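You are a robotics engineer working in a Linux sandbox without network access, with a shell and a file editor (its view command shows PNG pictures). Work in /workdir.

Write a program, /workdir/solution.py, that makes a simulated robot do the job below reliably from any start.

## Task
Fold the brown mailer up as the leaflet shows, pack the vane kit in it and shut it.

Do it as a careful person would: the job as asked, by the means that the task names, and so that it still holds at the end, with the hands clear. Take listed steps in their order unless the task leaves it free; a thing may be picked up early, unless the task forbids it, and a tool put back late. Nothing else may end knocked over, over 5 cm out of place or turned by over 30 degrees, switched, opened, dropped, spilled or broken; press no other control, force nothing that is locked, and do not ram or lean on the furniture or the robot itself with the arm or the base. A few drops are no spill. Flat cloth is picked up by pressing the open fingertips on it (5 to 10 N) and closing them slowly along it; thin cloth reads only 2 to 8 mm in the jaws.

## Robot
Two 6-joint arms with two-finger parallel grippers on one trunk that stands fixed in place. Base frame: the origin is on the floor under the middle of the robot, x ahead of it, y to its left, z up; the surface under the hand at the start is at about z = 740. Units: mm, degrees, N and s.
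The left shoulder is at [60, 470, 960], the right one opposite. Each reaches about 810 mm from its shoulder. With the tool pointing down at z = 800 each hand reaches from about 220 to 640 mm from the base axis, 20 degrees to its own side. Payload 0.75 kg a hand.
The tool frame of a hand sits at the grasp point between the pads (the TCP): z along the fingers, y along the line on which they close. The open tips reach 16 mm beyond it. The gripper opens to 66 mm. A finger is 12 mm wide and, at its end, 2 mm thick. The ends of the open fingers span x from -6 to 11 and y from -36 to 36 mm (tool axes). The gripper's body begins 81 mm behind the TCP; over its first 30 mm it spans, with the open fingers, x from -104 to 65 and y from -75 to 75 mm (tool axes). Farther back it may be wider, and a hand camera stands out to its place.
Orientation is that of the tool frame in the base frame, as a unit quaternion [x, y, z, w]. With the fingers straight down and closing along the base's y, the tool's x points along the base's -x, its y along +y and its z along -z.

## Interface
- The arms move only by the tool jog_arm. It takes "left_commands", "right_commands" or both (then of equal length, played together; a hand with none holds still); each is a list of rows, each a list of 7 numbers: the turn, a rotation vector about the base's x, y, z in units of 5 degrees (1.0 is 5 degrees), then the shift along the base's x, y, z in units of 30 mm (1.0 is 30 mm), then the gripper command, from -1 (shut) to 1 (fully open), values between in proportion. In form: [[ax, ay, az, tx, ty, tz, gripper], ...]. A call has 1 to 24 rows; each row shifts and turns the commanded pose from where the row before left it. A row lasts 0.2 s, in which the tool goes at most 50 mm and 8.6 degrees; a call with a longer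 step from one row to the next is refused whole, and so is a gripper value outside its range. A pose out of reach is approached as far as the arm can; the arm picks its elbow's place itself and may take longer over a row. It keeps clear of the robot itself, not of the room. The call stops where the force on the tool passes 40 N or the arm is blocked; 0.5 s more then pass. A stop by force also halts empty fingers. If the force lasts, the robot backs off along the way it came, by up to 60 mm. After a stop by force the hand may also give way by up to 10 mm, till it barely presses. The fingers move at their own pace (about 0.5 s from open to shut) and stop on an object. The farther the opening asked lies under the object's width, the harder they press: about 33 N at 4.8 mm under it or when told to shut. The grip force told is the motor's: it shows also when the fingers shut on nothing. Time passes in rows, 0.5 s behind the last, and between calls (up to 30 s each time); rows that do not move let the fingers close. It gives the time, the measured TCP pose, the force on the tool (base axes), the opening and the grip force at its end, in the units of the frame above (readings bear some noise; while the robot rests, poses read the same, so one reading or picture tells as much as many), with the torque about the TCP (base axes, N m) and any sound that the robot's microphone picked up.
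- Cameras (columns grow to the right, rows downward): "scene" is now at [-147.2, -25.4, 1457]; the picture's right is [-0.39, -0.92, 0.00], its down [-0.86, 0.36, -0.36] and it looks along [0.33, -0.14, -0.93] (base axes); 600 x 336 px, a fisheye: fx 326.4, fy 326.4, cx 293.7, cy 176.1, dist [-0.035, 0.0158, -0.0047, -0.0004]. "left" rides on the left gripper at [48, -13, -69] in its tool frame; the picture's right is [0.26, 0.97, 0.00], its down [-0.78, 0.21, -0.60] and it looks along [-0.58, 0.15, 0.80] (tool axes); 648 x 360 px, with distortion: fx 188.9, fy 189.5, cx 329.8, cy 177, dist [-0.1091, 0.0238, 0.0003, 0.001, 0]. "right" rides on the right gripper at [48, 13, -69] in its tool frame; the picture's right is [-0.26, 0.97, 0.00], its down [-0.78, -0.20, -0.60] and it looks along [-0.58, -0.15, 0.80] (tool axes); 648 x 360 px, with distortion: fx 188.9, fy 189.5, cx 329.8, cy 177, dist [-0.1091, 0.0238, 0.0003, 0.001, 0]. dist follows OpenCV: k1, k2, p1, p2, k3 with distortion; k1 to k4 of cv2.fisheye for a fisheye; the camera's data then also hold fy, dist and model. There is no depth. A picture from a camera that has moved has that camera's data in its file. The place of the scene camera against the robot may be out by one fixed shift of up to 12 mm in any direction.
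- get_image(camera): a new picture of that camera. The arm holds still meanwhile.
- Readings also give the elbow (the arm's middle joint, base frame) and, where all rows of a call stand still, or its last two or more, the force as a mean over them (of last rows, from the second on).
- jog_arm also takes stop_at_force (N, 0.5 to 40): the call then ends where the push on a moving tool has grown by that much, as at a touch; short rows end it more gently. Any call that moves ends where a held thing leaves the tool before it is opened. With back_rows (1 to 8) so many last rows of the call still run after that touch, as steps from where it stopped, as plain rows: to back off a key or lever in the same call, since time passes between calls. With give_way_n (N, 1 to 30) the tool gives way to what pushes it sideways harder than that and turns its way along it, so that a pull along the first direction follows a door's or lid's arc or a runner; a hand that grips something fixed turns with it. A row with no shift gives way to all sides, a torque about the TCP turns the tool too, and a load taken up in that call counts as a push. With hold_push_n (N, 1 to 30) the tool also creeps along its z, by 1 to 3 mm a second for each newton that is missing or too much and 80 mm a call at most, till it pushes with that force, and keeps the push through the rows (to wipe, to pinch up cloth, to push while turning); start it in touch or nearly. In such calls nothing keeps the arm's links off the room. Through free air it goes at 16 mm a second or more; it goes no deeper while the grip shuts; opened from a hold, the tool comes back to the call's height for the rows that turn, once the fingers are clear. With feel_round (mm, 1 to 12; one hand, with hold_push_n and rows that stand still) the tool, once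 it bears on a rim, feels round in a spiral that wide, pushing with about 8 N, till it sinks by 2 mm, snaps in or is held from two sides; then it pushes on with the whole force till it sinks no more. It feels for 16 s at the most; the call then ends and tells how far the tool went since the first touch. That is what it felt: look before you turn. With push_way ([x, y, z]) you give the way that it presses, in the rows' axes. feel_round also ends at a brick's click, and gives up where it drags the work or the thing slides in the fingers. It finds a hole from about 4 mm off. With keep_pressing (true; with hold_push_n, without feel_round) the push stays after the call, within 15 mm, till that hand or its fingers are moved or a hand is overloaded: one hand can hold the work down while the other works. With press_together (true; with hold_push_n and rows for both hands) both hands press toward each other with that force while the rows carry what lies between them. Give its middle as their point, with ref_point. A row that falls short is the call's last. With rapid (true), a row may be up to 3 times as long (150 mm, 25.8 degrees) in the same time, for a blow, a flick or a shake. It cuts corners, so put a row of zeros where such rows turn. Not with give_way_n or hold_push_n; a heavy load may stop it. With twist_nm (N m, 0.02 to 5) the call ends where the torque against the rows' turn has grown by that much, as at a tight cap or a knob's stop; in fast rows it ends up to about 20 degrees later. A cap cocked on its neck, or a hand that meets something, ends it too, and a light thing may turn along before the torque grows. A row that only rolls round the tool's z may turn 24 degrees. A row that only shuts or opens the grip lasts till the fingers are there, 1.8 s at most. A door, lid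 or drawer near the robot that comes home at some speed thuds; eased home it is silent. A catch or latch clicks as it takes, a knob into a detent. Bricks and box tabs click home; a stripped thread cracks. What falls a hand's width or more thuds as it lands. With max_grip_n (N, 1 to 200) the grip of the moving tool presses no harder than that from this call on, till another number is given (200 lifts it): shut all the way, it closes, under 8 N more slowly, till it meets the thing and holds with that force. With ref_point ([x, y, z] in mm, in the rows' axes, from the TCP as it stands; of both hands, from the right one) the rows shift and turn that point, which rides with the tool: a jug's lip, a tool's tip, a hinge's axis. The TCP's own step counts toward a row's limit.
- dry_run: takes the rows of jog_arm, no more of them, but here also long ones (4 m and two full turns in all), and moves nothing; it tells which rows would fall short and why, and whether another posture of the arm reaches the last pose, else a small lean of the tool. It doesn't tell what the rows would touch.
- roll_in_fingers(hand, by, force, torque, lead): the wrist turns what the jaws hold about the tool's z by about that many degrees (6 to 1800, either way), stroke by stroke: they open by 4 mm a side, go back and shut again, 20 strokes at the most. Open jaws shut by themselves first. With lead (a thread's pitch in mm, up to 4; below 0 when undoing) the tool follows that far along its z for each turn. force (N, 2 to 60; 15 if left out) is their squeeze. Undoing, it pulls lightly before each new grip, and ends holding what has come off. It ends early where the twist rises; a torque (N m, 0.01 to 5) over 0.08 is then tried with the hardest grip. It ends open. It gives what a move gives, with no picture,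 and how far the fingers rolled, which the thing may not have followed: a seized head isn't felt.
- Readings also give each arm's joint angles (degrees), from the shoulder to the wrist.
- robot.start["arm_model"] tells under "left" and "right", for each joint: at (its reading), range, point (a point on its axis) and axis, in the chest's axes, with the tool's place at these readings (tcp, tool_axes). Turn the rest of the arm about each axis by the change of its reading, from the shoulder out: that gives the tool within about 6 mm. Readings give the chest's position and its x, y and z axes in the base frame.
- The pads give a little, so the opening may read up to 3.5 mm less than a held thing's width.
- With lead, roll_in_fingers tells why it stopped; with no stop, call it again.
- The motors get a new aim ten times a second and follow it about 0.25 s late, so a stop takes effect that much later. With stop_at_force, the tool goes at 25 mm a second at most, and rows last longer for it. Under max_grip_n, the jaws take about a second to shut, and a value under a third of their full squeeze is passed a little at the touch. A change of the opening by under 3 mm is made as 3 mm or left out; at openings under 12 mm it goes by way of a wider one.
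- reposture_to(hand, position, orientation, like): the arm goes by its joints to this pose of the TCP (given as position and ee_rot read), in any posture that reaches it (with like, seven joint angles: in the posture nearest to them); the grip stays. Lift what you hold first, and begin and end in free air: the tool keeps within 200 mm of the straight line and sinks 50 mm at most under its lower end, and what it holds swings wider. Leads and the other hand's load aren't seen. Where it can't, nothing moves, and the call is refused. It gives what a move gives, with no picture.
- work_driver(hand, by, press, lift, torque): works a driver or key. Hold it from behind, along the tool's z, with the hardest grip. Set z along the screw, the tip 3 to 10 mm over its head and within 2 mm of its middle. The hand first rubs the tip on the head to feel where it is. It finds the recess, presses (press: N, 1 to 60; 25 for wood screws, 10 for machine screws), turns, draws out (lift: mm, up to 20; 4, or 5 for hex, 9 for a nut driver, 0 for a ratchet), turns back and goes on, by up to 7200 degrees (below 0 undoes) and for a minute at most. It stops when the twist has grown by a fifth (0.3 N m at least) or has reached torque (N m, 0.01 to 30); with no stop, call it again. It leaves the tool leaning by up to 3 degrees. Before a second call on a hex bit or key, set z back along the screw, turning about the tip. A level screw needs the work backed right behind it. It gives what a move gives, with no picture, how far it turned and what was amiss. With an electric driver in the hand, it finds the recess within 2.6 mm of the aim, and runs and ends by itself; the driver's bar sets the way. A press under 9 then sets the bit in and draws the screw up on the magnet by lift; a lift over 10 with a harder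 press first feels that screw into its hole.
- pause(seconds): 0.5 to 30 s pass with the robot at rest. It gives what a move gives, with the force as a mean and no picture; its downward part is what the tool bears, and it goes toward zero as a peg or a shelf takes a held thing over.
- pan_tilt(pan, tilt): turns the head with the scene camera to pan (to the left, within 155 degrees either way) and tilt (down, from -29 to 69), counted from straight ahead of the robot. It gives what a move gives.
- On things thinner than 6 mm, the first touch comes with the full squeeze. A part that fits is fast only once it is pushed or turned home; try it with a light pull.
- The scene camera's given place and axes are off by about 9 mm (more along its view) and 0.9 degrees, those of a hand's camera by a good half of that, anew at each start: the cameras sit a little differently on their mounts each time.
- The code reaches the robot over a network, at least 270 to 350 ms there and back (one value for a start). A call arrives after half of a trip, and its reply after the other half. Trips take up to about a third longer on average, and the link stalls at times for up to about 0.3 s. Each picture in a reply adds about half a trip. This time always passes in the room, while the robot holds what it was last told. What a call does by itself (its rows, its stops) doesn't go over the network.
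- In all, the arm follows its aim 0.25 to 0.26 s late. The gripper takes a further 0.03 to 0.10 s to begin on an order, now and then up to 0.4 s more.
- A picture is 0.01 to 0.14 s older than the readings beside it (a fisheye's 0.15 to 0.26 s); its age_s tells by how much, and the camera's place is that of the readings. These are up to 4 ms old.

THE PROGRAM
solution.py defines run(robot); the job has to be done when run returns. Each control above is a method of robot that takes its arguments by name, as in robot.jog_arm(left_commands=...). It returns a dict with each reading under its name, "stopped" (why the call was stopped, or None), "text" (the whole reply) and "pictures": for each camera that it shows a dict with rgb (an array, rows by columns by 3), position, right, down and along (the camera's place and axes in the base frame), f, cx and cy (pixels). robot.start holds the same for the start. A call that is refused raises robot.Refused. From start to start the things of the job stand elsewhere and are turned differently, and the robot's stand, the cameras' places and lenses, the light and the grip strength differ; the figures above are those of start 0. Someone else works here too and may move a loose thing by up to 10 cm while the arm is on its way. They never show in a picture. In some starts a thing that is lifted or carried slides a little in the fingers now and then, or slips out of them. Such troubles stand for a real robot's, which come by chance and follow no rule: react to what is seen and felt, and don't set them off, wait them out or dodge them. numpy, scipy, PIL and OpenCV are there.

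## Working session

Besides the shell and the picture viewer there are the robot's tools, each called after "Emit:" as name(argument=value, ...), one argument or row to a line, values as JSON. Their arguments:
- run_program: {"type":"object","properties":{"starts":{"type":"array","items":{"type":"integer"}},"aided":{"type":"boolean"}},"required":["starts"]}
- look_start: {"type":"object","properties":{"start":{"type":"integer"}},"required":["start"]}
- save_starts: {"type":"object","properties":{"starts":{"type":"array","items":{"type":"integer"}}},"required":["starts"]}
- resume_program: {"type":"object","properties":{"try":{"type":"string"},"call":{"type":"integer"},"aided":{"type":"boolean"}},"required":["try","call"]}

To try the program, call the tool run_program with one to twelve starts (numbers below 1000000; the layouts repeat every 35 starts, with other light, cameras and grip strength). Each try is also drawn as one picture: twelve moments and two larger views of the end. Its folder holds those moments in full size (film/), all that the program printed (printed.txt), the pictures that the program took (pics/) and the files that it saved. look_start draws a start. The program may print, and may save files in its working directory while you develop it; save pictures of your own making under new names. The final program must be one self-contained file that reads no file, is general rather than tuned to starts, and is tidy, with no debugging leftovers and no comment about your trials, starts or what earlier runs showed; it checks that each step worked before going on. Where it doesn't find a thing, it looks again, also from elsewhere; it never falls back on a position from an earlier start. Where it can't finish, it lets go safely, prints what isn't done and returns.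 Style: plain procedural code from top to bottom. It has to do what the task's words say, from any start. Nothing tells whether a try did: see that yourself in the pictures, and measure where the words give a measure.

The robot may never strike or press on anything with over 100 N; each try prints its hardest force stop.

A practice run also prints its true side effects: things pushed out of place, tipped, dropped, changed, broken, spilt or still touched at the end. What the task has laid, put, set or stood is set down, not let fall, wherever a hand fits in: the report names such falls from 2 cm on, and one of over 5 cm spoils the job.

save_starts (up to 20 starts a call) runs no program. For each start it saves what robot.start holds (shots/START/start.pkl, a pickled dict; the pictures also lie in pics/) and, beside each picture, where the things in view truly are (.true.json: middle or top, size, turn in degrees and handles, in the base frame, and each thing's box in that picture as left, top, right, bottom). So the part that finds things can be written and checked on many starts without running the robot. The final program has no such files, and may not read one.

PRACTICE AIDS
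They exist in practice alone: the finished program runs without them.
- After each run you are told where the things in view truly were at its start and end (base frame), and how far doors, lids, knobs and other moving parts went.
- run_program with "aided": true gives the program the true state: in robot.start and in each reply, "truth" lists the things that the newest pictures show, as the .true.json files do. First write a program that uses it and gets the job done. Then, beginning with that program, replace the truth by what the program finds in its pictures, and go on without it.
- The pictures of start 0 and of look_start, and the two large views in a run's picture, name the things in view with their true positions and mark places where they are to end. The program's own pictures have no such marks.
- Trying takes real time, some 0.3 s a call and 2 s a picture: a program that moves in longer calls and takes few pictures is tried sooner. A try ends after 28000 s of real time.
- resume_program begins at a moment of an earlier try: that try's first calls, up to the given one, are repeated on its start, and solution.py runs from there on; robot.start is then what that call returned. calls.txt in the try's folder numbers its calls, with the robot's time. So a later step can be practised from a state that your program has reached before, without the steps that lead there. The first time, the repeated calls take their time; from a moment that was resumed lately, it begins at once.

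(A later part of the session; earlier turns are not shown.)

```bash
cd /workdir && wc -l src/*.py && cat mk.sh && cat src/b_see.py
```

```text
  161 src/a_kin.py
  337 src/b_see.py
  254 src/c_move.py
  187 src/d_prep.py
  235 src/e_fold.py
  111 src/f_ears.py
  122 src/g_sides.py
   78 src/h_pack.py
  131 src/i_lid.py
   59 src/j_run.py
   72 src/z_dev.py
 1747 total
cat src/a_*.py src/b_*.py src/c_*.py $(ls src/[d-y]_*.py 2>/dev/null) src/z_dev.py $1 > solution.py; python3 -m py_compile solution.py; date
# ---------------------------------------------------------------- what is known
# One vector holds every estimate, with one covariance: each arm's joint errors, the scene camera's error,
# the mailer's place and turn, its crease angles, and the passing error of the camera in use.

JOINTS = {'left': slice(0, 6), 'right': slice(6, 12)}
HEAD, PLACE, ANGLES, JITTER = slice(12, 18), slice(18, 21), slice(21, 37), slice(37, 43)
CAMERA_AXES = np.array([[0.2558, -0.7764, -0.576], [0.9667, 0.2058, 0.1519], [0.0006, -0.5957, 0.8032]])

S = {}


def start_state(robot):
    spread = np.r_[[0.7, 1.0, 1.0, 2.5, 2.5, 2.5] * 2, [6, 6, 9, 0.7, 0.7, 0.7], [20, 20, 5], [0.05] * 16, [1] * 6]
    S.update(x=np.zeros(43), P=np.diag(spread**2), lying='base', reply=robot.start, head=None, white={}, mount={}, aim={},
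             goal={}, sent={}, lead={}, trail={}, push={}, grip={}, clicks=0, mishaps=0, done=set(), carrying=False)
    S['x'][PLACE] = WORK_PLACE
    for hand in HANDS:
        flip = np.diag([1, SIDE[hand], 1])
        S['mount'][hand] = (flip @ [47.5, -13.0, -69.6], flip @ CAMERA_AXES @ np.diag([SIDE[hand], 1, 1]))
        S['grip'][hand] = 1.0
        S['trail'][hand] = np.array([[0.25, 1.8, 0.6, 0.35, 0.35, 0.4], [-0.25, -0.4, -0.3, -0.35, -0.35, -0.4]])
        rest_where_it_is(hand)


def reading(hand):
    reply = S['reply']
    return np.array(reply[hand + '_position'], float), Rotation.from_quat(reply[hand + '_ee_rot']).as_matrix()


def width(hand):
    return S['reply'][hand + '_gripper_width']


def joints(hand):
    return inverse(hand, *reading(hand), np.delete(S['reply'][hand + '_joint angles'], 2) * SENSE[hand])


def mailer_pose(x=None):
    px, py, turn = (S['x'] if x is None else x)[PLACE]
    return np.array([px, py, TABLE]), rz(turn)


def angle(name):
    return S['x'][ANGLES][CREASES.index(name)]


def forget(index, spread):
    """Cuts estimates loose from the others and gives them a new spread."""
    for i, s in zip(index, np.broadcast_to(spread, len(index))):
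        S['P'][i, :] = S['P'][:, i] = 0
        S['P'][i, i] = s * s


def expect(name, value, spread):
    i = ANGLES.start + CREASES.index(name)
    S['x'][i] = value
    forget([i], spread)


def may_have_moved(mm, degrees):
    S['P'][PLACE, PLACE] += np.diag([mm * mm, mm * mm, degrees * degrees])


def may_have_bent(degrees):
    if angle('front') > 20:
        S['P'][ANGLES, ANGLES] += np.eye(len(CREASES)) * degrees**2


# ---------------------------------------------------------------- cameras

def project(pic, pts):
    """Pixels of points that are given in the camera's own axes."""
    z = np.maximum(pts[..., 2], 1.0)
    x, y = pts[..., 0] / z, pts[..., 1] / z
    k, r2 = pic['dist'], x * x + y * y
    if pic['model'] == 'fisheye':
        r = np.sqrt(r2) + 1e-9
        t = np.arctan(r)
        s = t * (1 + k[0] * t**2 + k[1] * t**4 + k[2] * t**6 + k[3] * t**8) / r
        u, v = x * s, y * s
    else:
        near = np.minimum(r2, 6.0)
        s = 1 + k[0] * near + k[1] * near**2
        u = x * s + 2 * k[2] * x * y + k[3] * (r2 + 2 * x * x)
        v = y * s + k[2] * (r2 + 2 * y * y) + 2 * k[3] * x * y
    return np.stack([pic['f'] * u + pic['cx'], pic['fy'] * v + pic['cy']], -1)


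def take(robot, camera):
    pic = dict(robot.get_image(camera=camera)['pictures'][camera], name=camera)
    if camera in HANDS:
        pic['joints'] = joints(camera)
    rgb = cv2.GaussianBlur(pic['rgb'].astype(np.float32), (0, 0), 0.7)
    red, blue, light = rgb[..., 0], rgb[..., 2], rgb.max(2)
    plain = (light > 0.7 * np.percentile(light, 90)) & (np.abs(red - blue) < 0.25 * light)
    if camera not in S['white']:
        S['white'][camera] = np.median(rgb[plain], 0)
    rgb = rgb / S['white'][camera]
    light, brown = rgb.max(2), rgb[..., 0] - rgb[..., 2]
    vote = (np.where(brown > 0.22 * light, 1, -1) * (light > 0.4)).astype(np.float32)
    return dict(pic, light=light, brown=brown, vote=vote, blue=rgb[..., 2] - rgb[..., :2].max(2))


def camera_pose(pic, x=None):
    x = S['x'] if x is None else x
    if pic['name'] == 'scene':
        R = np.column_stack([pic['right'], pic['down'], pic['along']]) @ rotmat(x[HEAD][3:])
        p = pic['position'] + R @ x[HEAD][:3]
    else:
        hand = pic['name']
        p, R = forward(hand, pic['joints'] + x[JOINTS[hand]])
        p, R = p + R @ S['mount'][hand][0], R @ S['mount'][hand][1]
    return p + x[JITTER][:3], rotmat(x[JITTER][3:]) @ R


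def pixels(pic, points, x=None):
    p, R = camera_pose(pic, x)
    return project(pic, (points - p) @ R)


def sample(image, uv, outside=0.0):
    return map_coordinates(image, [uv[..., 1], uv[..., 0]], order=1, cval=outside)


def finger_edges():
    """Points on the outline of the open fingertips in the tool's axes, each with the way its edge runs."""
    points, runs = [], []
    for s in (-1, 1):
        a, b = np.array([-1.8, 33 * s, 16]), np.array([8.4, 33.15 * s, 16])
        from_a, from_b = np.array([-0.32, 0.08 * s, -1]), np.array([0.2, 0.43 * s, -1])
        for t in np.arange(2, 26, 1.5):
            points += [a + from_a * t, b + from_b * t]
            runs += [-from_a * s, from_b * s]
        for t in np.arange(0.2, 0.81, 0.075):
            points.append(a + (b - a) * t)
            runs.append(unit(b - a) * s)
    return np.array(points), np.array(runs)


def find_mount(pic):
    """Finds where the camera sits on the hand from the open fingertips in its picture."""
    hand = pic['name']
    place, axes = S['mount'][hand]
    points, runs = finger_edges()

    def seen(shift):
        return project(pic, (points - place - shift[..., None, :]) @ axes)

    run = project(pic, (points + 0.1 * runs - place) @ axes) - seen(np.zeros(3))
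    out = np.c_[run[:, 1], -run[:, 0]] / np.linalg.norm(run, axis=1)[:, None]
    dark = np.minimum(pic['light'], 0.6)
    best = np.zeros(3)
    for step, count, gap, blur in ((1.5, 10, 2.5, 1.5), (0.5, 4, 1.2, 0.7), (0.15, 4, 0.8, 0.4)):
        span = np.arange(-count, count + 1) * step
        shifts = best + np.stack(np.meshgrid(span, span, span), -1).reshape(-1, 3)
        uv, image = seen(shifts), cv2.GaussianBlur(dark if step > 0.2 else pic['light'], (0, 0), blur)
        score = (sample(image, uv + gap * out) - sample(image, uv - gap * out)).mean(1)
        best = shifts[score.argmax()]
    uv = seen(best)
    contrast = sample(dark, uv + 2.5 * out) - sample(dark, uv - 2.5 * out)
    if np.mean(contrast > 0.1) < 0.75:
        return False
    S['mount'][hand] = (place + best, axes)
    return True


# ---------------------------------------------------------------- following the mailer in pictures

def folded(x, panel, flat):
    """Base-frame places of points of the flat blank."""
    frames = panel_frames(x[ANGLES], S['lying']).values()
    R, t = np.array([f[0] for f in frames]), np.array([f[1] for f in frames])
    origin, axes = mailer_pose(x)
    return (np.einsum('nij,nj->ni', R[panel], flat) + t[panel]) @ axes.T + origin


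def silhouette(pic, x):
    """The mailer's expected outline: the rim points on it, their pixels, the outward directions, and its mask."""
    faces = [np.c_[RIM_PLACE, np.full(len(RIM_PLACE), z)] for z in (0.0, CARD)]
    under, over = [pixels(pic, folded(x, RIM_PANEL, f), x) for f in faces]
    along = pixels(pic, folded(x, RIM_PANEL, faces[1] + np.c_[-RIM_OUT[:, 1], RIM_OUT[:, 0], 0 * RIM_PANEL]), x) - over
    stretch = np.linalg.norm(along, axis=1) + 1e-9
    out = np.c_[along[:, 1], -along[:, 0]] / stretch[:, None]
    mask = np.zeros(pic['light'].shape, np.uint8)
    for k in range(len(PANELS)):
        rims = [np.round(np.clip(uv[RIM_PANEL == k], -3000, 3000) * 8).astype(np.int32) for uv in (under, over)]
        for rim in rims + [(rims[0] + rims[1]) // 2]:
            cv2.fillPoly(mask, [rim], 1, shift=3)
    mask = mask.astype(np.float32)
    found = []
    for way in (out, -out):
        upper = ((over - under) * way).sum(1) > 0
        uv = np.where(upper[:, None], over, under)
        free = sum(sample(mask, uv + d * way, 1.0) for d in (2.0, 3.5, 5.0)) < 0.3
        keep = np.flatnonzero(free & (sample(mask, uv - 2 * way) > 0.7) & RIM_PLAIN & (stretch > 0.12))
        found.append((RIM_PANEL[keep], np.where(upper[:, None], faces[1], faces[0])[keep], uv[keep], way[keep]))
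    return [np.concatenate(part) for part in zip(*found)] + [mask]


def card_edges(pic, uv, out, reach):
    """How far along each outward direction the card gives way to the table, and whether such an edge was found."""
    steps = np.arange(-np.ceil(reach.max()) - 3, np.ceil(reach.max()) + 3.1, 0.5)
    line = uv[:, None] + steps[:, None] * out[:, None]
    brown, light = sample(pic['brown'], line), sample(pic['light'], line)
    fall = brown[:, 4:-8] - brown[:, 8:-4]
    inside, outside = brown[:, :-12], brown[:, 12:]
    good = (inside > 0.22 * light[:, :-12]) & (inside > 0.09) & (outside < 0.17 * light[:, 12:]) & (light[:, 12:] > 0.45)
    steps = steps[6:-6]
    score = fall * good * (np.abs(steps) <= reach[:, None]) * (1 - 0.4 * (steps / reach[:, None])**2)
    rows, best = np.arange(len(uv))[:, None], score.argmax(1)[:, None]
    around = np.clip(best + np.arange(-3, 4), 0, len(steps) - 1)
    weight = np.maximum(fall[rows, around] - 0.4 * fall[rows, best], 0) + 1e-9
    return (weight * steps[around]).sum(1) / weight.sum(1), score.max(1) > 0.03


def track(pic, rounds=9):
    """Brings the estimates into line with the mailer's outline in a picture. Gives the share of it that fits."""
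    S['x'][JITTER] = 0
    forget(range(JITTER.start, JITTER.stop), [0.6] * 3 + [0.2] * 3)
    if pic['name'] in HANDS:
        S['P'][JOINTS[pic['name']], JOINTS[pic['name']]] += np.eye(6) * 0.07**2
    prior, x = S['x'], S['x'].copy()
    known = np.linalg.inv(S['P'])
    P = S['P']
    active = np.r_[HEAD if pic['name'] == 'scene' else JOINTS[pic['name']], PLACE, ANGLES, JITTER]
    for i in range(rounds):
        panel, flat, uv, out, _ = silhouette(pic, x)
        if len(uv) < 10:
            return 0.0
        J = np.zeros((len(uv), len(x)))
        for j in active:
            nudged = x.copy()
            nudged[j] += 0.02
            J[:, j] = ((pixels(pic, folded(nudged, panel, flat), nudged) - uv) * out).sum(1) / 0.02
        doubt = np.sqrt(np.einsum('ni,ij,nj->n', J, S['P'], J)) * 0.62**i
        miss, found = card_edges(pic, uv, out, np.clip(2.5 + 2.5 * doubt, 2.5, 40))
        step = np.zeros(len(x))
        for _ in range(4):
            weight = found / (1 + ((miss - J @ step) / (0.7 + doubt))**2) / (1.5 + doubt)**2
            P = np.linalg.inv(known + J.T @ (weight[:, None] * J))
            step = P @ (J.T @ (weight * miss) + known @ (prior - x))
        x = x + step
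    visible = (sample(pic['light'], uv + 3 * out) > 0.45) & (sample(pic['light'], uv - 3 * out) > 0.3)
    fits = found & (np.abs(miss) < 1.5)
    share = (fits & visible).sum() / (visible.sum() + 10.0)
    if share > 0.4:
        S.update(x=x, P=P)
    return share


def from_above(pic, height, xs, ys):
    """Pixels of a level grid, for looking at the picture as a map."""
    X, Y = np.meshgrid(xs, ys, indexing='ij')
    return pixels(pic, np.stack([X, Y, np.full_like(X, height)], -1))


def find_mailer(pic):
    """Searches the whole table for the mailer's shape as it is folded now."""
    cell = 5.0
    xs, ys = np.arange(-200, 1000, cell), np.arange(-700, 800, cell)
    vote = sample(pic['vote'], from_above(pic, TABLE, xs, ys))
    eye, x = camera_pose(pic)[0], S['x'].copy()
    best = (-1.0,)
    for turn in np.arange(-180, 180, 3.0):
        x[PLACE.stop - 1] = turn
        rim = folded(x, RIM_PANEL, np.c_[RIM_PLACE, np.zeros(len(RIM_PLACE))]) - eye
        cast = (eye + rim * (TABLE - eye[2]) / rim[:, 2:])[:, :2] - x[PLACE][:2]
        shape = np.zeros((121, 121), np.uint8)
        for k in range(len(PANELS)):
            cv2.fillPoly(shape, [np.round((cast[RIM_PANEL == k, ::-1] / cell + 60) * 8).astype(np.int32)], 1, shift=3)
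        template = 2.0 * shape - cv2.dilate(shape, np.ones((7, 7)))
        score = cv2.matchTemplate(vote, template.astype(np.float32), cv2.TM_CCORR) / np.abs(template).sum()
        i, j = np.unravel_index(score.argmax(), score.shape)
        best = max(best, (score[i, j], xs[i + 60], ys[j + 60], turn))
    if best[0] > 0.35:
        S['x'][PLACE] = best[1:]
        forget(range(PLACE.start, PLACE.stop), [15, 15, 3])


def has_fallen(pic):
    """Whether the mailer lies on its back wall and lid, with its base in the air."""
    x, P, fits = S['x'], S['P'], []
    for S['lying'], bend in (('base', 0), ('base', 36), ('base', 60), ('base', 85), ('back', 36), ('back', 60)):
        S.update(x=x.copy(), P=P.copy())
        expect('back', bend, 8)
        find_mailer(pic)
        fits.append((track(pic), S['lying'], S['x'], S['P']))
    _, lying, S['x'], S['P'] = max(fits, key=lambda fit: fit[0])
    S['lying'] = 'base'
    return lying == 'back' and angle('back') > 15


def find_bend(pic, names):
    """Picks the bend of these creases, all alike, with which the mailer best covers what is brown in a picture."""
    def likeness(bend):
        x = S['x'].copy()
        x[[ANGLES.start + CREASES.index(name) for name in names]] = bend
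        return (silhouette(pic, x)[-1] * pic['vote']).sum() - 1.5 * abs(bend - angle(names[0]))

    best = max([angle(names[0]), *range(-18, 97, 6)], key=likeness)
    for name in names:
        expect(name, best, 5)


KIT = np.array([86.0, 48.0, 26.0])


def find_kit(pic, floor=TABLE):
    """Place and turn of the blue box with the white label, or None."""
    blue = ((pic['blue'] > 0.1) & (pic['blue'] > 0.2 * pic['light'])).astype(np.uint8)
    count, labels = cv2.connectedComponents(cv2.dilate(blue, np.ones((5, 5))))
    xs, ys = np.arange(50, 750, 8.0), np.arange(-550, 550, 8.0)
    grid = from_above(pic, floor + KIT[2] / 2, xs, ys)
    corners = np.array([[x, y, z] for x in (-0.5, 0.5) for y in (-0.5, 0.5) for z in (0, 1)]) * KIT
    ways = np.array([rz(a)[:2, 0] for a in range(0, 360, 12)]).T
    best = (0.04, None)
    for k in range(1, count):
        blob = np.argwhere((labels == k) & (blue > 0))[:, ::-1]
        if len(blob) < 50:
            continue
        inside = cv2.fillConvexPoly(np.zeros_like(blue), cv2.convexHull(blob.astype(np.int32)), 1)
        gap = np.linalg.norm(grid - blob.mean(0), axis=2)
        if not 0.15 < blue[inside > 0].mean() < 0.85 or gap.min() > 12:
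            continue
        i, j = np.unravel_index(gap.argmin(), gap.shape)
        extent = (blob @ ways).max(0)

        def miss(kit):
            short = (pixels(pic, corners @ rz(kit[2]).T + [kit[0], kit[1], floor]) @ ways).max(0) - extent
            return short - 0.75 * short.mean()

        for turn in (0, 60, 120):
            fit = least_squares(miss, [xs[i], ys[j], turn], loss='soft_l1')
            error = np.sqrt(np.mean(fit.fun**2) / inside.sum())
            if error < best[0]:
                best = (error, fit.x)
    return best[1]
```

```bash
cd /workdir && cat src/e_fold.py && cat src/j_run.py && cat ed.py && cat t_fall.py
```

```text
# ---------------------------------------------------------------- the front and the back

def inward(hand):
    """The heading of a hand that reaches in from its own side of the mailer."""
    return 90.0 - 90.0 * SIDE[hand]


def taken_along(pose, place):
    """The pose that goes with the mailer if that is put in another place."""
    turn = rz(place[2] - S['x'][PLACE][2])
    return pose._replace(place=np.r_[place[:2], TABLE] + turn @ (pose.place - mailer_pose()[0]), axes=turn @ pose.axes)


def caught_up(hand):
    """The mailer has gone along with the hand that holds it, by as much as that is off its goal across the front wall."""
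    across = mailer_pose()[1][:, 1]
    S['x'][PLACE][:2] += across[:2] * (across @ (tip_pose(hand).place - goal_pose(hand).place))


def carry(robot, hand, place):
    """The hand that holds the mailer takes it along the table to another place."""
    pose, start = goal_pose(hand), S['x'][PLACE].copy()
    way = [taken_along(pose, p)._replace(push=np.zeros(3)) for p in np.linspace(start, start + offset_from(place), 5)]
    move(robot, hand, way + [way[-1]._replace(push=pose.push)], step=10)
    S['x'][PLACE] = place
    may_have_moved(3, 3)
    feel(hand, 1, 8, 'the front wall')


def wall_pose(hand, name, turn, radius=40.0, lag=0.0, opening=CARD, touch=-4.0, push=0.0, rise=0.0, x=78.0, tilt=None):
    """A hand astride the front or back wall, with its fingertips at this radius from the crease. The hand may lag
    behind the wall's turn; its outer finger then meets the wall touch mm up from its tip. The base may rise from the back."""
    side = 1 if name == 'back' else -1
    tilt = tilt or 48.5 + 1.5 * side
    origin, frame = mailer_pose()
    wall, plane = [rx(side * (t - 90) - rise) for t in (turn, turn - lag)]
    crease = [-SIDE[hand] * x, 52.5, CARD / 2] + rx(-rise) @ [0, 52.5 * (side - 1), 0]
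    point = crease + wall @ [0, side * CARD / 2, radius + touch] + plane @ [0, -side * opening / 2, -touch]
    grip = grip_for(opening) if opening > 12 else -1.0
    return Pose(origin + frame @ point, frame @ plane @ axes(inward(hand), tilt), grip, -push * UP)


def pry_pose(tip, force=0.0, grip=None, opening=OPENING, drag=0.0):
    """The right hand with one fingertip on the base and the other beyond the front wall's edge, tipped over the first."""
    origin, frame = mailer_pose()
    inner = np.array([46, -52.5 + 8 - (OPENING - opening) / 2, CARD])
    return Pose(origin + frame @ (inner - rx(-tip)[:, 1] * opening / 2), frame @ rx(-tip) @ axes(180), grip,
                frame @ [0, drag, -force])


def scoop_pose(turn, lag=0.0, opening=CARD, depth=10.0, push=0.0):
    """The left hand, low and from the front, with the front wall's edge this far up its lower finger."""
    pose = wall_pose('left', 'front', turn, 53 - depth, lag, opening, depth, push, x=44, tilt=16)
    return pose._replace(axes=pose.axes @ rz(180))


def skimming(gap, height, push=0.0):
    """The same hand a gap short of the edge, with that finger at this height over the table."""
    return shifted(scoop_pose(8, -23, OPENING, push=push), mailer_pose()[1] @ [0, -gap, height])


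def tipping():
    return [wall_pose('left', 'front', 62 - 0.35 * rise, push=2, rise=rise, x=60) for rise in np.linspace(0, 82, 8)]


def overbending(hand, name, radius, x):
    """The hand turns a wall in its jaws till it leans over the base; then the wall swivels on between the fingertips."""
    way = []
    for turn in (75, 90, 105, 120, 129, 138, 146.5):
        lag = max(turn - 122, 0)
        pose = wall_pose(hand, name, turn, radius, lag, CARD + 10 * np.sin(np.radians(lag)), 0, (turn - 50) / 5.5, x=x)
        way.append(pose._replace(grip=-1.0))
    return way


def pry_edge(robot):
    """One right fingertip bears on the base; the other pinches the front wall's edge against it and takes it up a little
    by friction. The hand first feels for the table and the base, to lie level with them."""
    lowest = []
    for tip, rise in ((-7, 5.3), (3, 0)):
        touch = shifted(pry_pose(tip, grip=1.0), rise * UP)
        move(robot, 'right', [shifted(touch, 3 * UP), touch, touch._replace(push=-5 * UP)], step=5)
        now = tip_pose('right')
        lowest.append(now.place[2] - abs(now.axes[2, 1]) * OPENING / 2)
    level = np.clip(-2.0 - np.degrees((lowest[1] - lowest[0] - CARD) / OPENING), -4, -1)
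    move(robot, 'right', [pry_pose(level, 5), pry_pose(level, 15)], step=3)
    move(robot, 'right', [pry_pose(level, 15, grip_for(53))], rest=1, max_grip_n=10.5)
    caught_up('right')
    return [pry_pose(level + tip, 15, opening=width('right'), drag=3) for tip in (0.3, 1.5, 4.5, 8.5)]


def scoop_front(robot):
    """The left hand slips a finger under the edge that the right one pries up and bends the wall till it stays a little up.
    Then it slips the finger further under and takes the wall deep in its jaws."""
    go(robot, left=[skimming(48, 8)], right=[shifted(pry_pose(-7), 15 * UP)], step=15)
    settle(robot, 'right')
    move(robot, 'left', [skimming(48, 0), skimming(48, 0, 3)], step=4)
    height = tip_pose('left').place[2] - goal_pose('left').place[2] + 3
    move(robot, 'left', [skimming(48, height + 1), skimming(36, height)], step=5)
    height -= tip_pose('left').place[2] - goal_pose('left').place[2]
    prying = pry_edge(robot)
    go(robot, left=[skimming(gap, height) for gap in (32, 28, 24, 18, 1)], right=prying, step=6, rest=1)
    go(robot, left=[scoop_pose(*row) for row in ((14, -17, 58), (20, -13, 45), (27, -9, 32), (35, -4, 18), (44, 0))],
       right=[pry_pose(6, 15, 1.0), pry_pose(11, 15), pry_pose(15, 15)], step=6, rest=1, max_grip_n=200)
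    feel('left', 1, 8, 'the front wall')
    expect('front', 20, 8)
    wait(robot, 3)
    move(robot, 'left', [scoop_pose(32, -4), scoop_pose(20, -13, 48), skimming(0, height + 2), skimming(-13, height + 1)], step=6)
    move(robot, 'left', [scoop_pose(*row, 22) for row in ((24, -10, 42), (32, -5, 24), (40, 0, CARD))], step=6, rest=1)
    feel('left', 1, 8, 'the front wall')


def break_front(robot):
    """Bends the flat front wall for the first time, so that it stays half up."""
    bending = [scoop_pose(turn, depth=22, push=turn / 15) for turn in (40, 55, 70, 85, 100)]
    travel(robot, then=bending, left=skimming(48, 30))
    travel(robot, then=[pry_pose(0)], right=shifted(pry_pose(0, grip=1.0), 60 * UP))
    look(robot, 'left')
    look(robot, 'right')
    scoop_front(robot)
    lift_off(robot, 'right', 70, 20)
    go_home(robot, 'right')
    move(robot, 'left', bending, step=8)
    wait(robot, 3)
    feel('left', 1, 8, 'the front wall')
    move(robot, 'left', [scoop_pose(75, depth=22, push=2), scoop_pose(54, depth=22)], step=10)
    move(robot, 'left', [scoop_pose(52, 0, 30, 22)], rest=1)
    lift_off(robot, 'left', 50, 20)
    expect('front', 50, 6)
    may_have_moved(6, 3)


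def tip_base(robot):
    """The left hand tips the base up while the right hand holds the back wall down, which bends the back crease."""
    holder = at(55, 70, CARD + 2, 180, 35, -90, 30, grip=-1.0)
    travel(robot, then=[holder], right=shifted(holder, 60 * UP))
    press(robot, 18, right=holder)
    move(robot, 'left', tipping(), step=12)
    wait(robot, 8)
    move(robot, 'left', tipping()[:3:-1], step=15)
    lift_off(robot, 'right', 30, 30)
    go_home(robot, 'right')
    move(robot, 'left', tipping()[3::-1], step=15)
    expect('back', 38, 6)
    feel('left', 1, 8, 'the front wall')


def overbend(robot, hand, name, x):
    """Bends the wall that is in the jaws far past upright and keeps it there, so that it stays upright afterwards."""
    move(robot, hand, overbending(hand, name, 44, x)[:2], step=10)
    feel(hand, 1, 10, f'the {name} wall')
    radius = tip_pose(hand).place[2] - TABLE - CARD / 2
    caught_up(hand)
    move(robot, hand, overbending(hand, name, radius, x)[2:4], step=8)
    radius = np.clip((tip_pose(hand).place[2] - TABLE - CARD / 2) / np.sin(np.radians(120)), 34, radius)
    way = overbending(hand, name, radius, x)
    move(robot, hand, way[4:], step=6, rest=1, max_grip_n=13)
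    for seconds in (0.5, 4, 8):
        bear_down(robot, hand, 24)
        wait(robot, seconds)
    expect(name, 86, 5)
    for side in HANDS:
        expect(f'{side} {name} ear', -8, 4)
    feel(hand, 1, 14, f'the {name} wall')
    move(robot, hand, [p._replace(push=p.push / 3) for p in way[-2:1:-1]] + [wall_pose(hand, name, 92, radius, x=x)], step=10)
    move(robot, hand, [wall_pose(hand, name, 90, radius, x=x)._replace(grip=grip_for(28))], rest=1, max_grip_n=200)
    lift_off(robot, hand, 50, 20)
    may_have_moved(6, 3)


def grasp_wall(robot, hand, name, x, then=()):
    """Takes the end of a wall that has come up some way into the jaws."""
    def astride():
        return wall_pose(hand, name, angle(name), 46, lag=min(angle(name) - 52, 0), touch=8, x=x)

    then = [*then, *(taken_along(p, WORK_PLACE) for p in overbending(hand, name, 40, x))]
    travel(robot, then, **{hand: backed(astride(), 80)._replace(grip=grip_for(44))})
    look(robot, hand)
    move(robot, hand, [backed(astride(), d)._replace(grip=grip_for(44)) for d in (60, 0)], step=15)
    settle(robot, hand)
    move(robot, hand, [astride()], rest=3)
    move(robot, hand, [wall_pose(hand, name, 62, 46, push=4, x=x)], step=8)
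    feel(hand, 1, 10, f'the {name} wall')
    expect(name, 62, 3)


def lay_base_down(robot):
    """With its back wall half up, the mailer can rock over onto its lid. A fingertip on its raised side tips it back."""
    go_home(robot)
    pic = take(robot, 'scene')
    may_have_moved(8, 3)
    if track(pic) < 0.75 and has_fallen(pic):
        arc = [fingertip('left', at(-165, 52.5 - 75 * np.cos(a), CARD + 3 + 75 * np.sin(a)).place)
               for a in np.radians(np.linspace(angle('back') + 15, 0, 6))]
        travel(robot, then=arc, left=shifted(arc[0], 80 * UP))
        move(robot, 'left', arc + [shifted(arc[-1], 30 * UP)], step=8)
        may_have_moved(10, 5)


def raise_front(robot):
    """Stands the front wall up, and on the way uses it as a handle to break the back crease."""
    lay_base_down(robot)
    survey(robot, ['front'], ['back'])
    if angle('front') < 28:
        square_up(robot)
        break_front(robot)
    grasp_wall(robot, 'left', 'front', 60, [taken_along(p, SECOND_PLACE) for p in tipping()])
    for _ in range(3):
        if angle('back') < 25:
            carry(robot, 'left', SECOND_PLACE)
            look(robot, 'scene')
            tip_base(robot)
            carry(robot, 'left', WORK_PLACE)
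            find_bend(take(robot, 'scene'), ['back'])
    if angle('back') < 25:
        raise Trouble('the back wall does not come up')
    if np.abs(offset_from(WORK_PLACE)).max() > 8:
        carry(robot, 'left', WORK_PLACE)
    look(robot, 'scene')
    overbend(robot, 'left', 'front', 60)


def raise_back(robot):
    """Stands the back wall up, and bends it over anew as long as it leans."""
    lay_base_down(robot)
    survey(robot, ['back'])
    if angle('back') < 84:
        bring_back(robot)
        grasp_wall(robot, 'right', 'back', 76)
        overbend(robot, 'right', 'back', 76)
        survey(robot, ['back'])
    if angle('back') < 84 - S['mishaps'] / 2:
        raise Trouble('the back wall has sprung back')


# ---------------------------------------------------------------- the job

def draw_back(robot):
    """Sets the kit down if it is in the hand, lets go of the card and takes both hands out of the work."""
    for _ in range(3):
        try:
            if S['carrying'] and width('right') > 40:
                pose = goal_pose('right')
                press(robot, 6, right=shifted(pose, (TABLE + 14 - pose.place[2]) * UP))
            S['carrying'] = False
            poses = {h: goal_pose(h)._replace(push=np.zeros(3)) for h in HANDS
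                     if np.linalg.norm(goal_pose(h).place - home(h).place) > 15}
            for hand, pose in poses.items():
                move(robot, hand, [pose._replace(grip=grip_for(min(width(hand) + 20, OPENING)))], rest=1, max_grip_n=200)
            for hand in list(poses)[::-1]:
                lift_off(robot, hand, 50, 15)
            may_have_moved(8, 4)
            go_home(robot)
            for hand in HANDS:
                reposture(robot, hand, S['goal'][hand])
            return
        except Trouble:
            S['carrying'] = False


def attempt(robot, tries, step, *args):
    """Does a step. After a mishap the hands draw back, what they felt of their friction in it is dropped,
    and the step begins again with a fresh look."""
    trail = dict(S['trail'])
    for S['mishaps'] in range(tries):
        try:
            return step(robot, *args)
        except Trouble:
            S['trail'] = dict(trail)
            draw_back(robot)
            S['trail'] = dict(trail)
            if S['mishaps'] == tries - 1:
                raise


def run(robot):
    start_state(robot)
    steps = [('making room', 8, get_ready), ('the front wall', 10, raise_front), ('the back wall', 6, raise_back)]
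    steps += [(f'the {hand} ears', 6, fold_ears, hand) for hand in HANDS[::-1]]
    for hand in HANDS:
        steps += [(f'the {hand} side wall', 6, roll_side, hand), (f'the {hand} tabs', 2, seat_tabs, hand)]
    steps += [('packing the kit', 6, pack_kit)]
    steps += [(f'the {hand} wing', 6, fold_wing, hand) for hand in HANDS[::-1]]
    steps += [('shutting the lid', 6, shut_lid)]
    for i, (_, *step) in enumerate(steps):
        try:
            attempt(robot, *step)
        except Trouble as trouble:
            print(f'Stopped: {trouble}. Not done: ' + ', '.join(name for name, *_ in steps[i:]) + '.')
            return
    draw_back(robot)
    print('The mailer is folded, packed and shut.')
def sub(f,a,b,n=1):
    s=open('/workdir/src/'+f).read(); assert s.count(a)>=1,(f,a); assert n!=1 or s.count(a)==1,(f,a,s.count(a)); open('/workdir/src/'+f,'w').write(s.replace(a,b))
def fn(f,name,new):
    """replace a whole top-level function"""
    import re
    s=open('/workdir/src/'+f).read(); m=re.search(r'^def '+name+r'\(.*?(?=^\n\n\S|\Z)',s,re.S|re.M); assert m,name
    open('/workdir/src/'+f,'w').write(s[:m.start()]+new.strip('\n')+'\n'+s[m.end():])
import sys,time
from off import *
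from multiprocessing import Pool
class R:
    def __init__(s,p): s.p=p
    def get_image(s,camera):
        p=dict(s.p[camera]); p['rgb']=cv2.imdecode(p['rgb'],1)[:,:,::-1]; return {'pictures':{camera:p}}
def one(d):
    L=pickle.load(open(d+'/log.pkl','rb')); out=[]; T={}
    for n,k,r in L:
        T|=truth_of(r); w=r.get('where',[])
        if n=='get_image' and k['camera']=='scene' and len(w)>1 and w[-1].startswith('survey') and w[-2].startswith(('raise_back','raise_front')):
            S.clear(); S.update(r['S']); S['reply']=r
            pic=take(R(r['pictures']),'scene'); may_have_moved(8,3); s=track(pic)
            t=time.process_time(); f=has_fallen(pic); t=time.process_time()-t
            m=T['brown mailer']; e=np.r_[S['x'][PLACE][:2]-m['centre'][:2],wrap(S['x'][PLACE][2]-m['yaw'])]
            out.append(f"{s:.2f} {'FALLEN' if f else ''} B{angle('back'):.0f}/{T['back']['now']:.0f} e{np.round(e).astype(int)}")
    return d[-10:]+' '+' | '.join(out)+f' {t:.0f}s'
with Pool(8) as p:
    for l in p.map(one,sorted(glob.glob('/workdir/runs/083_*')+glob.glob('/workdir/runs/077_*'))): print(l)
```

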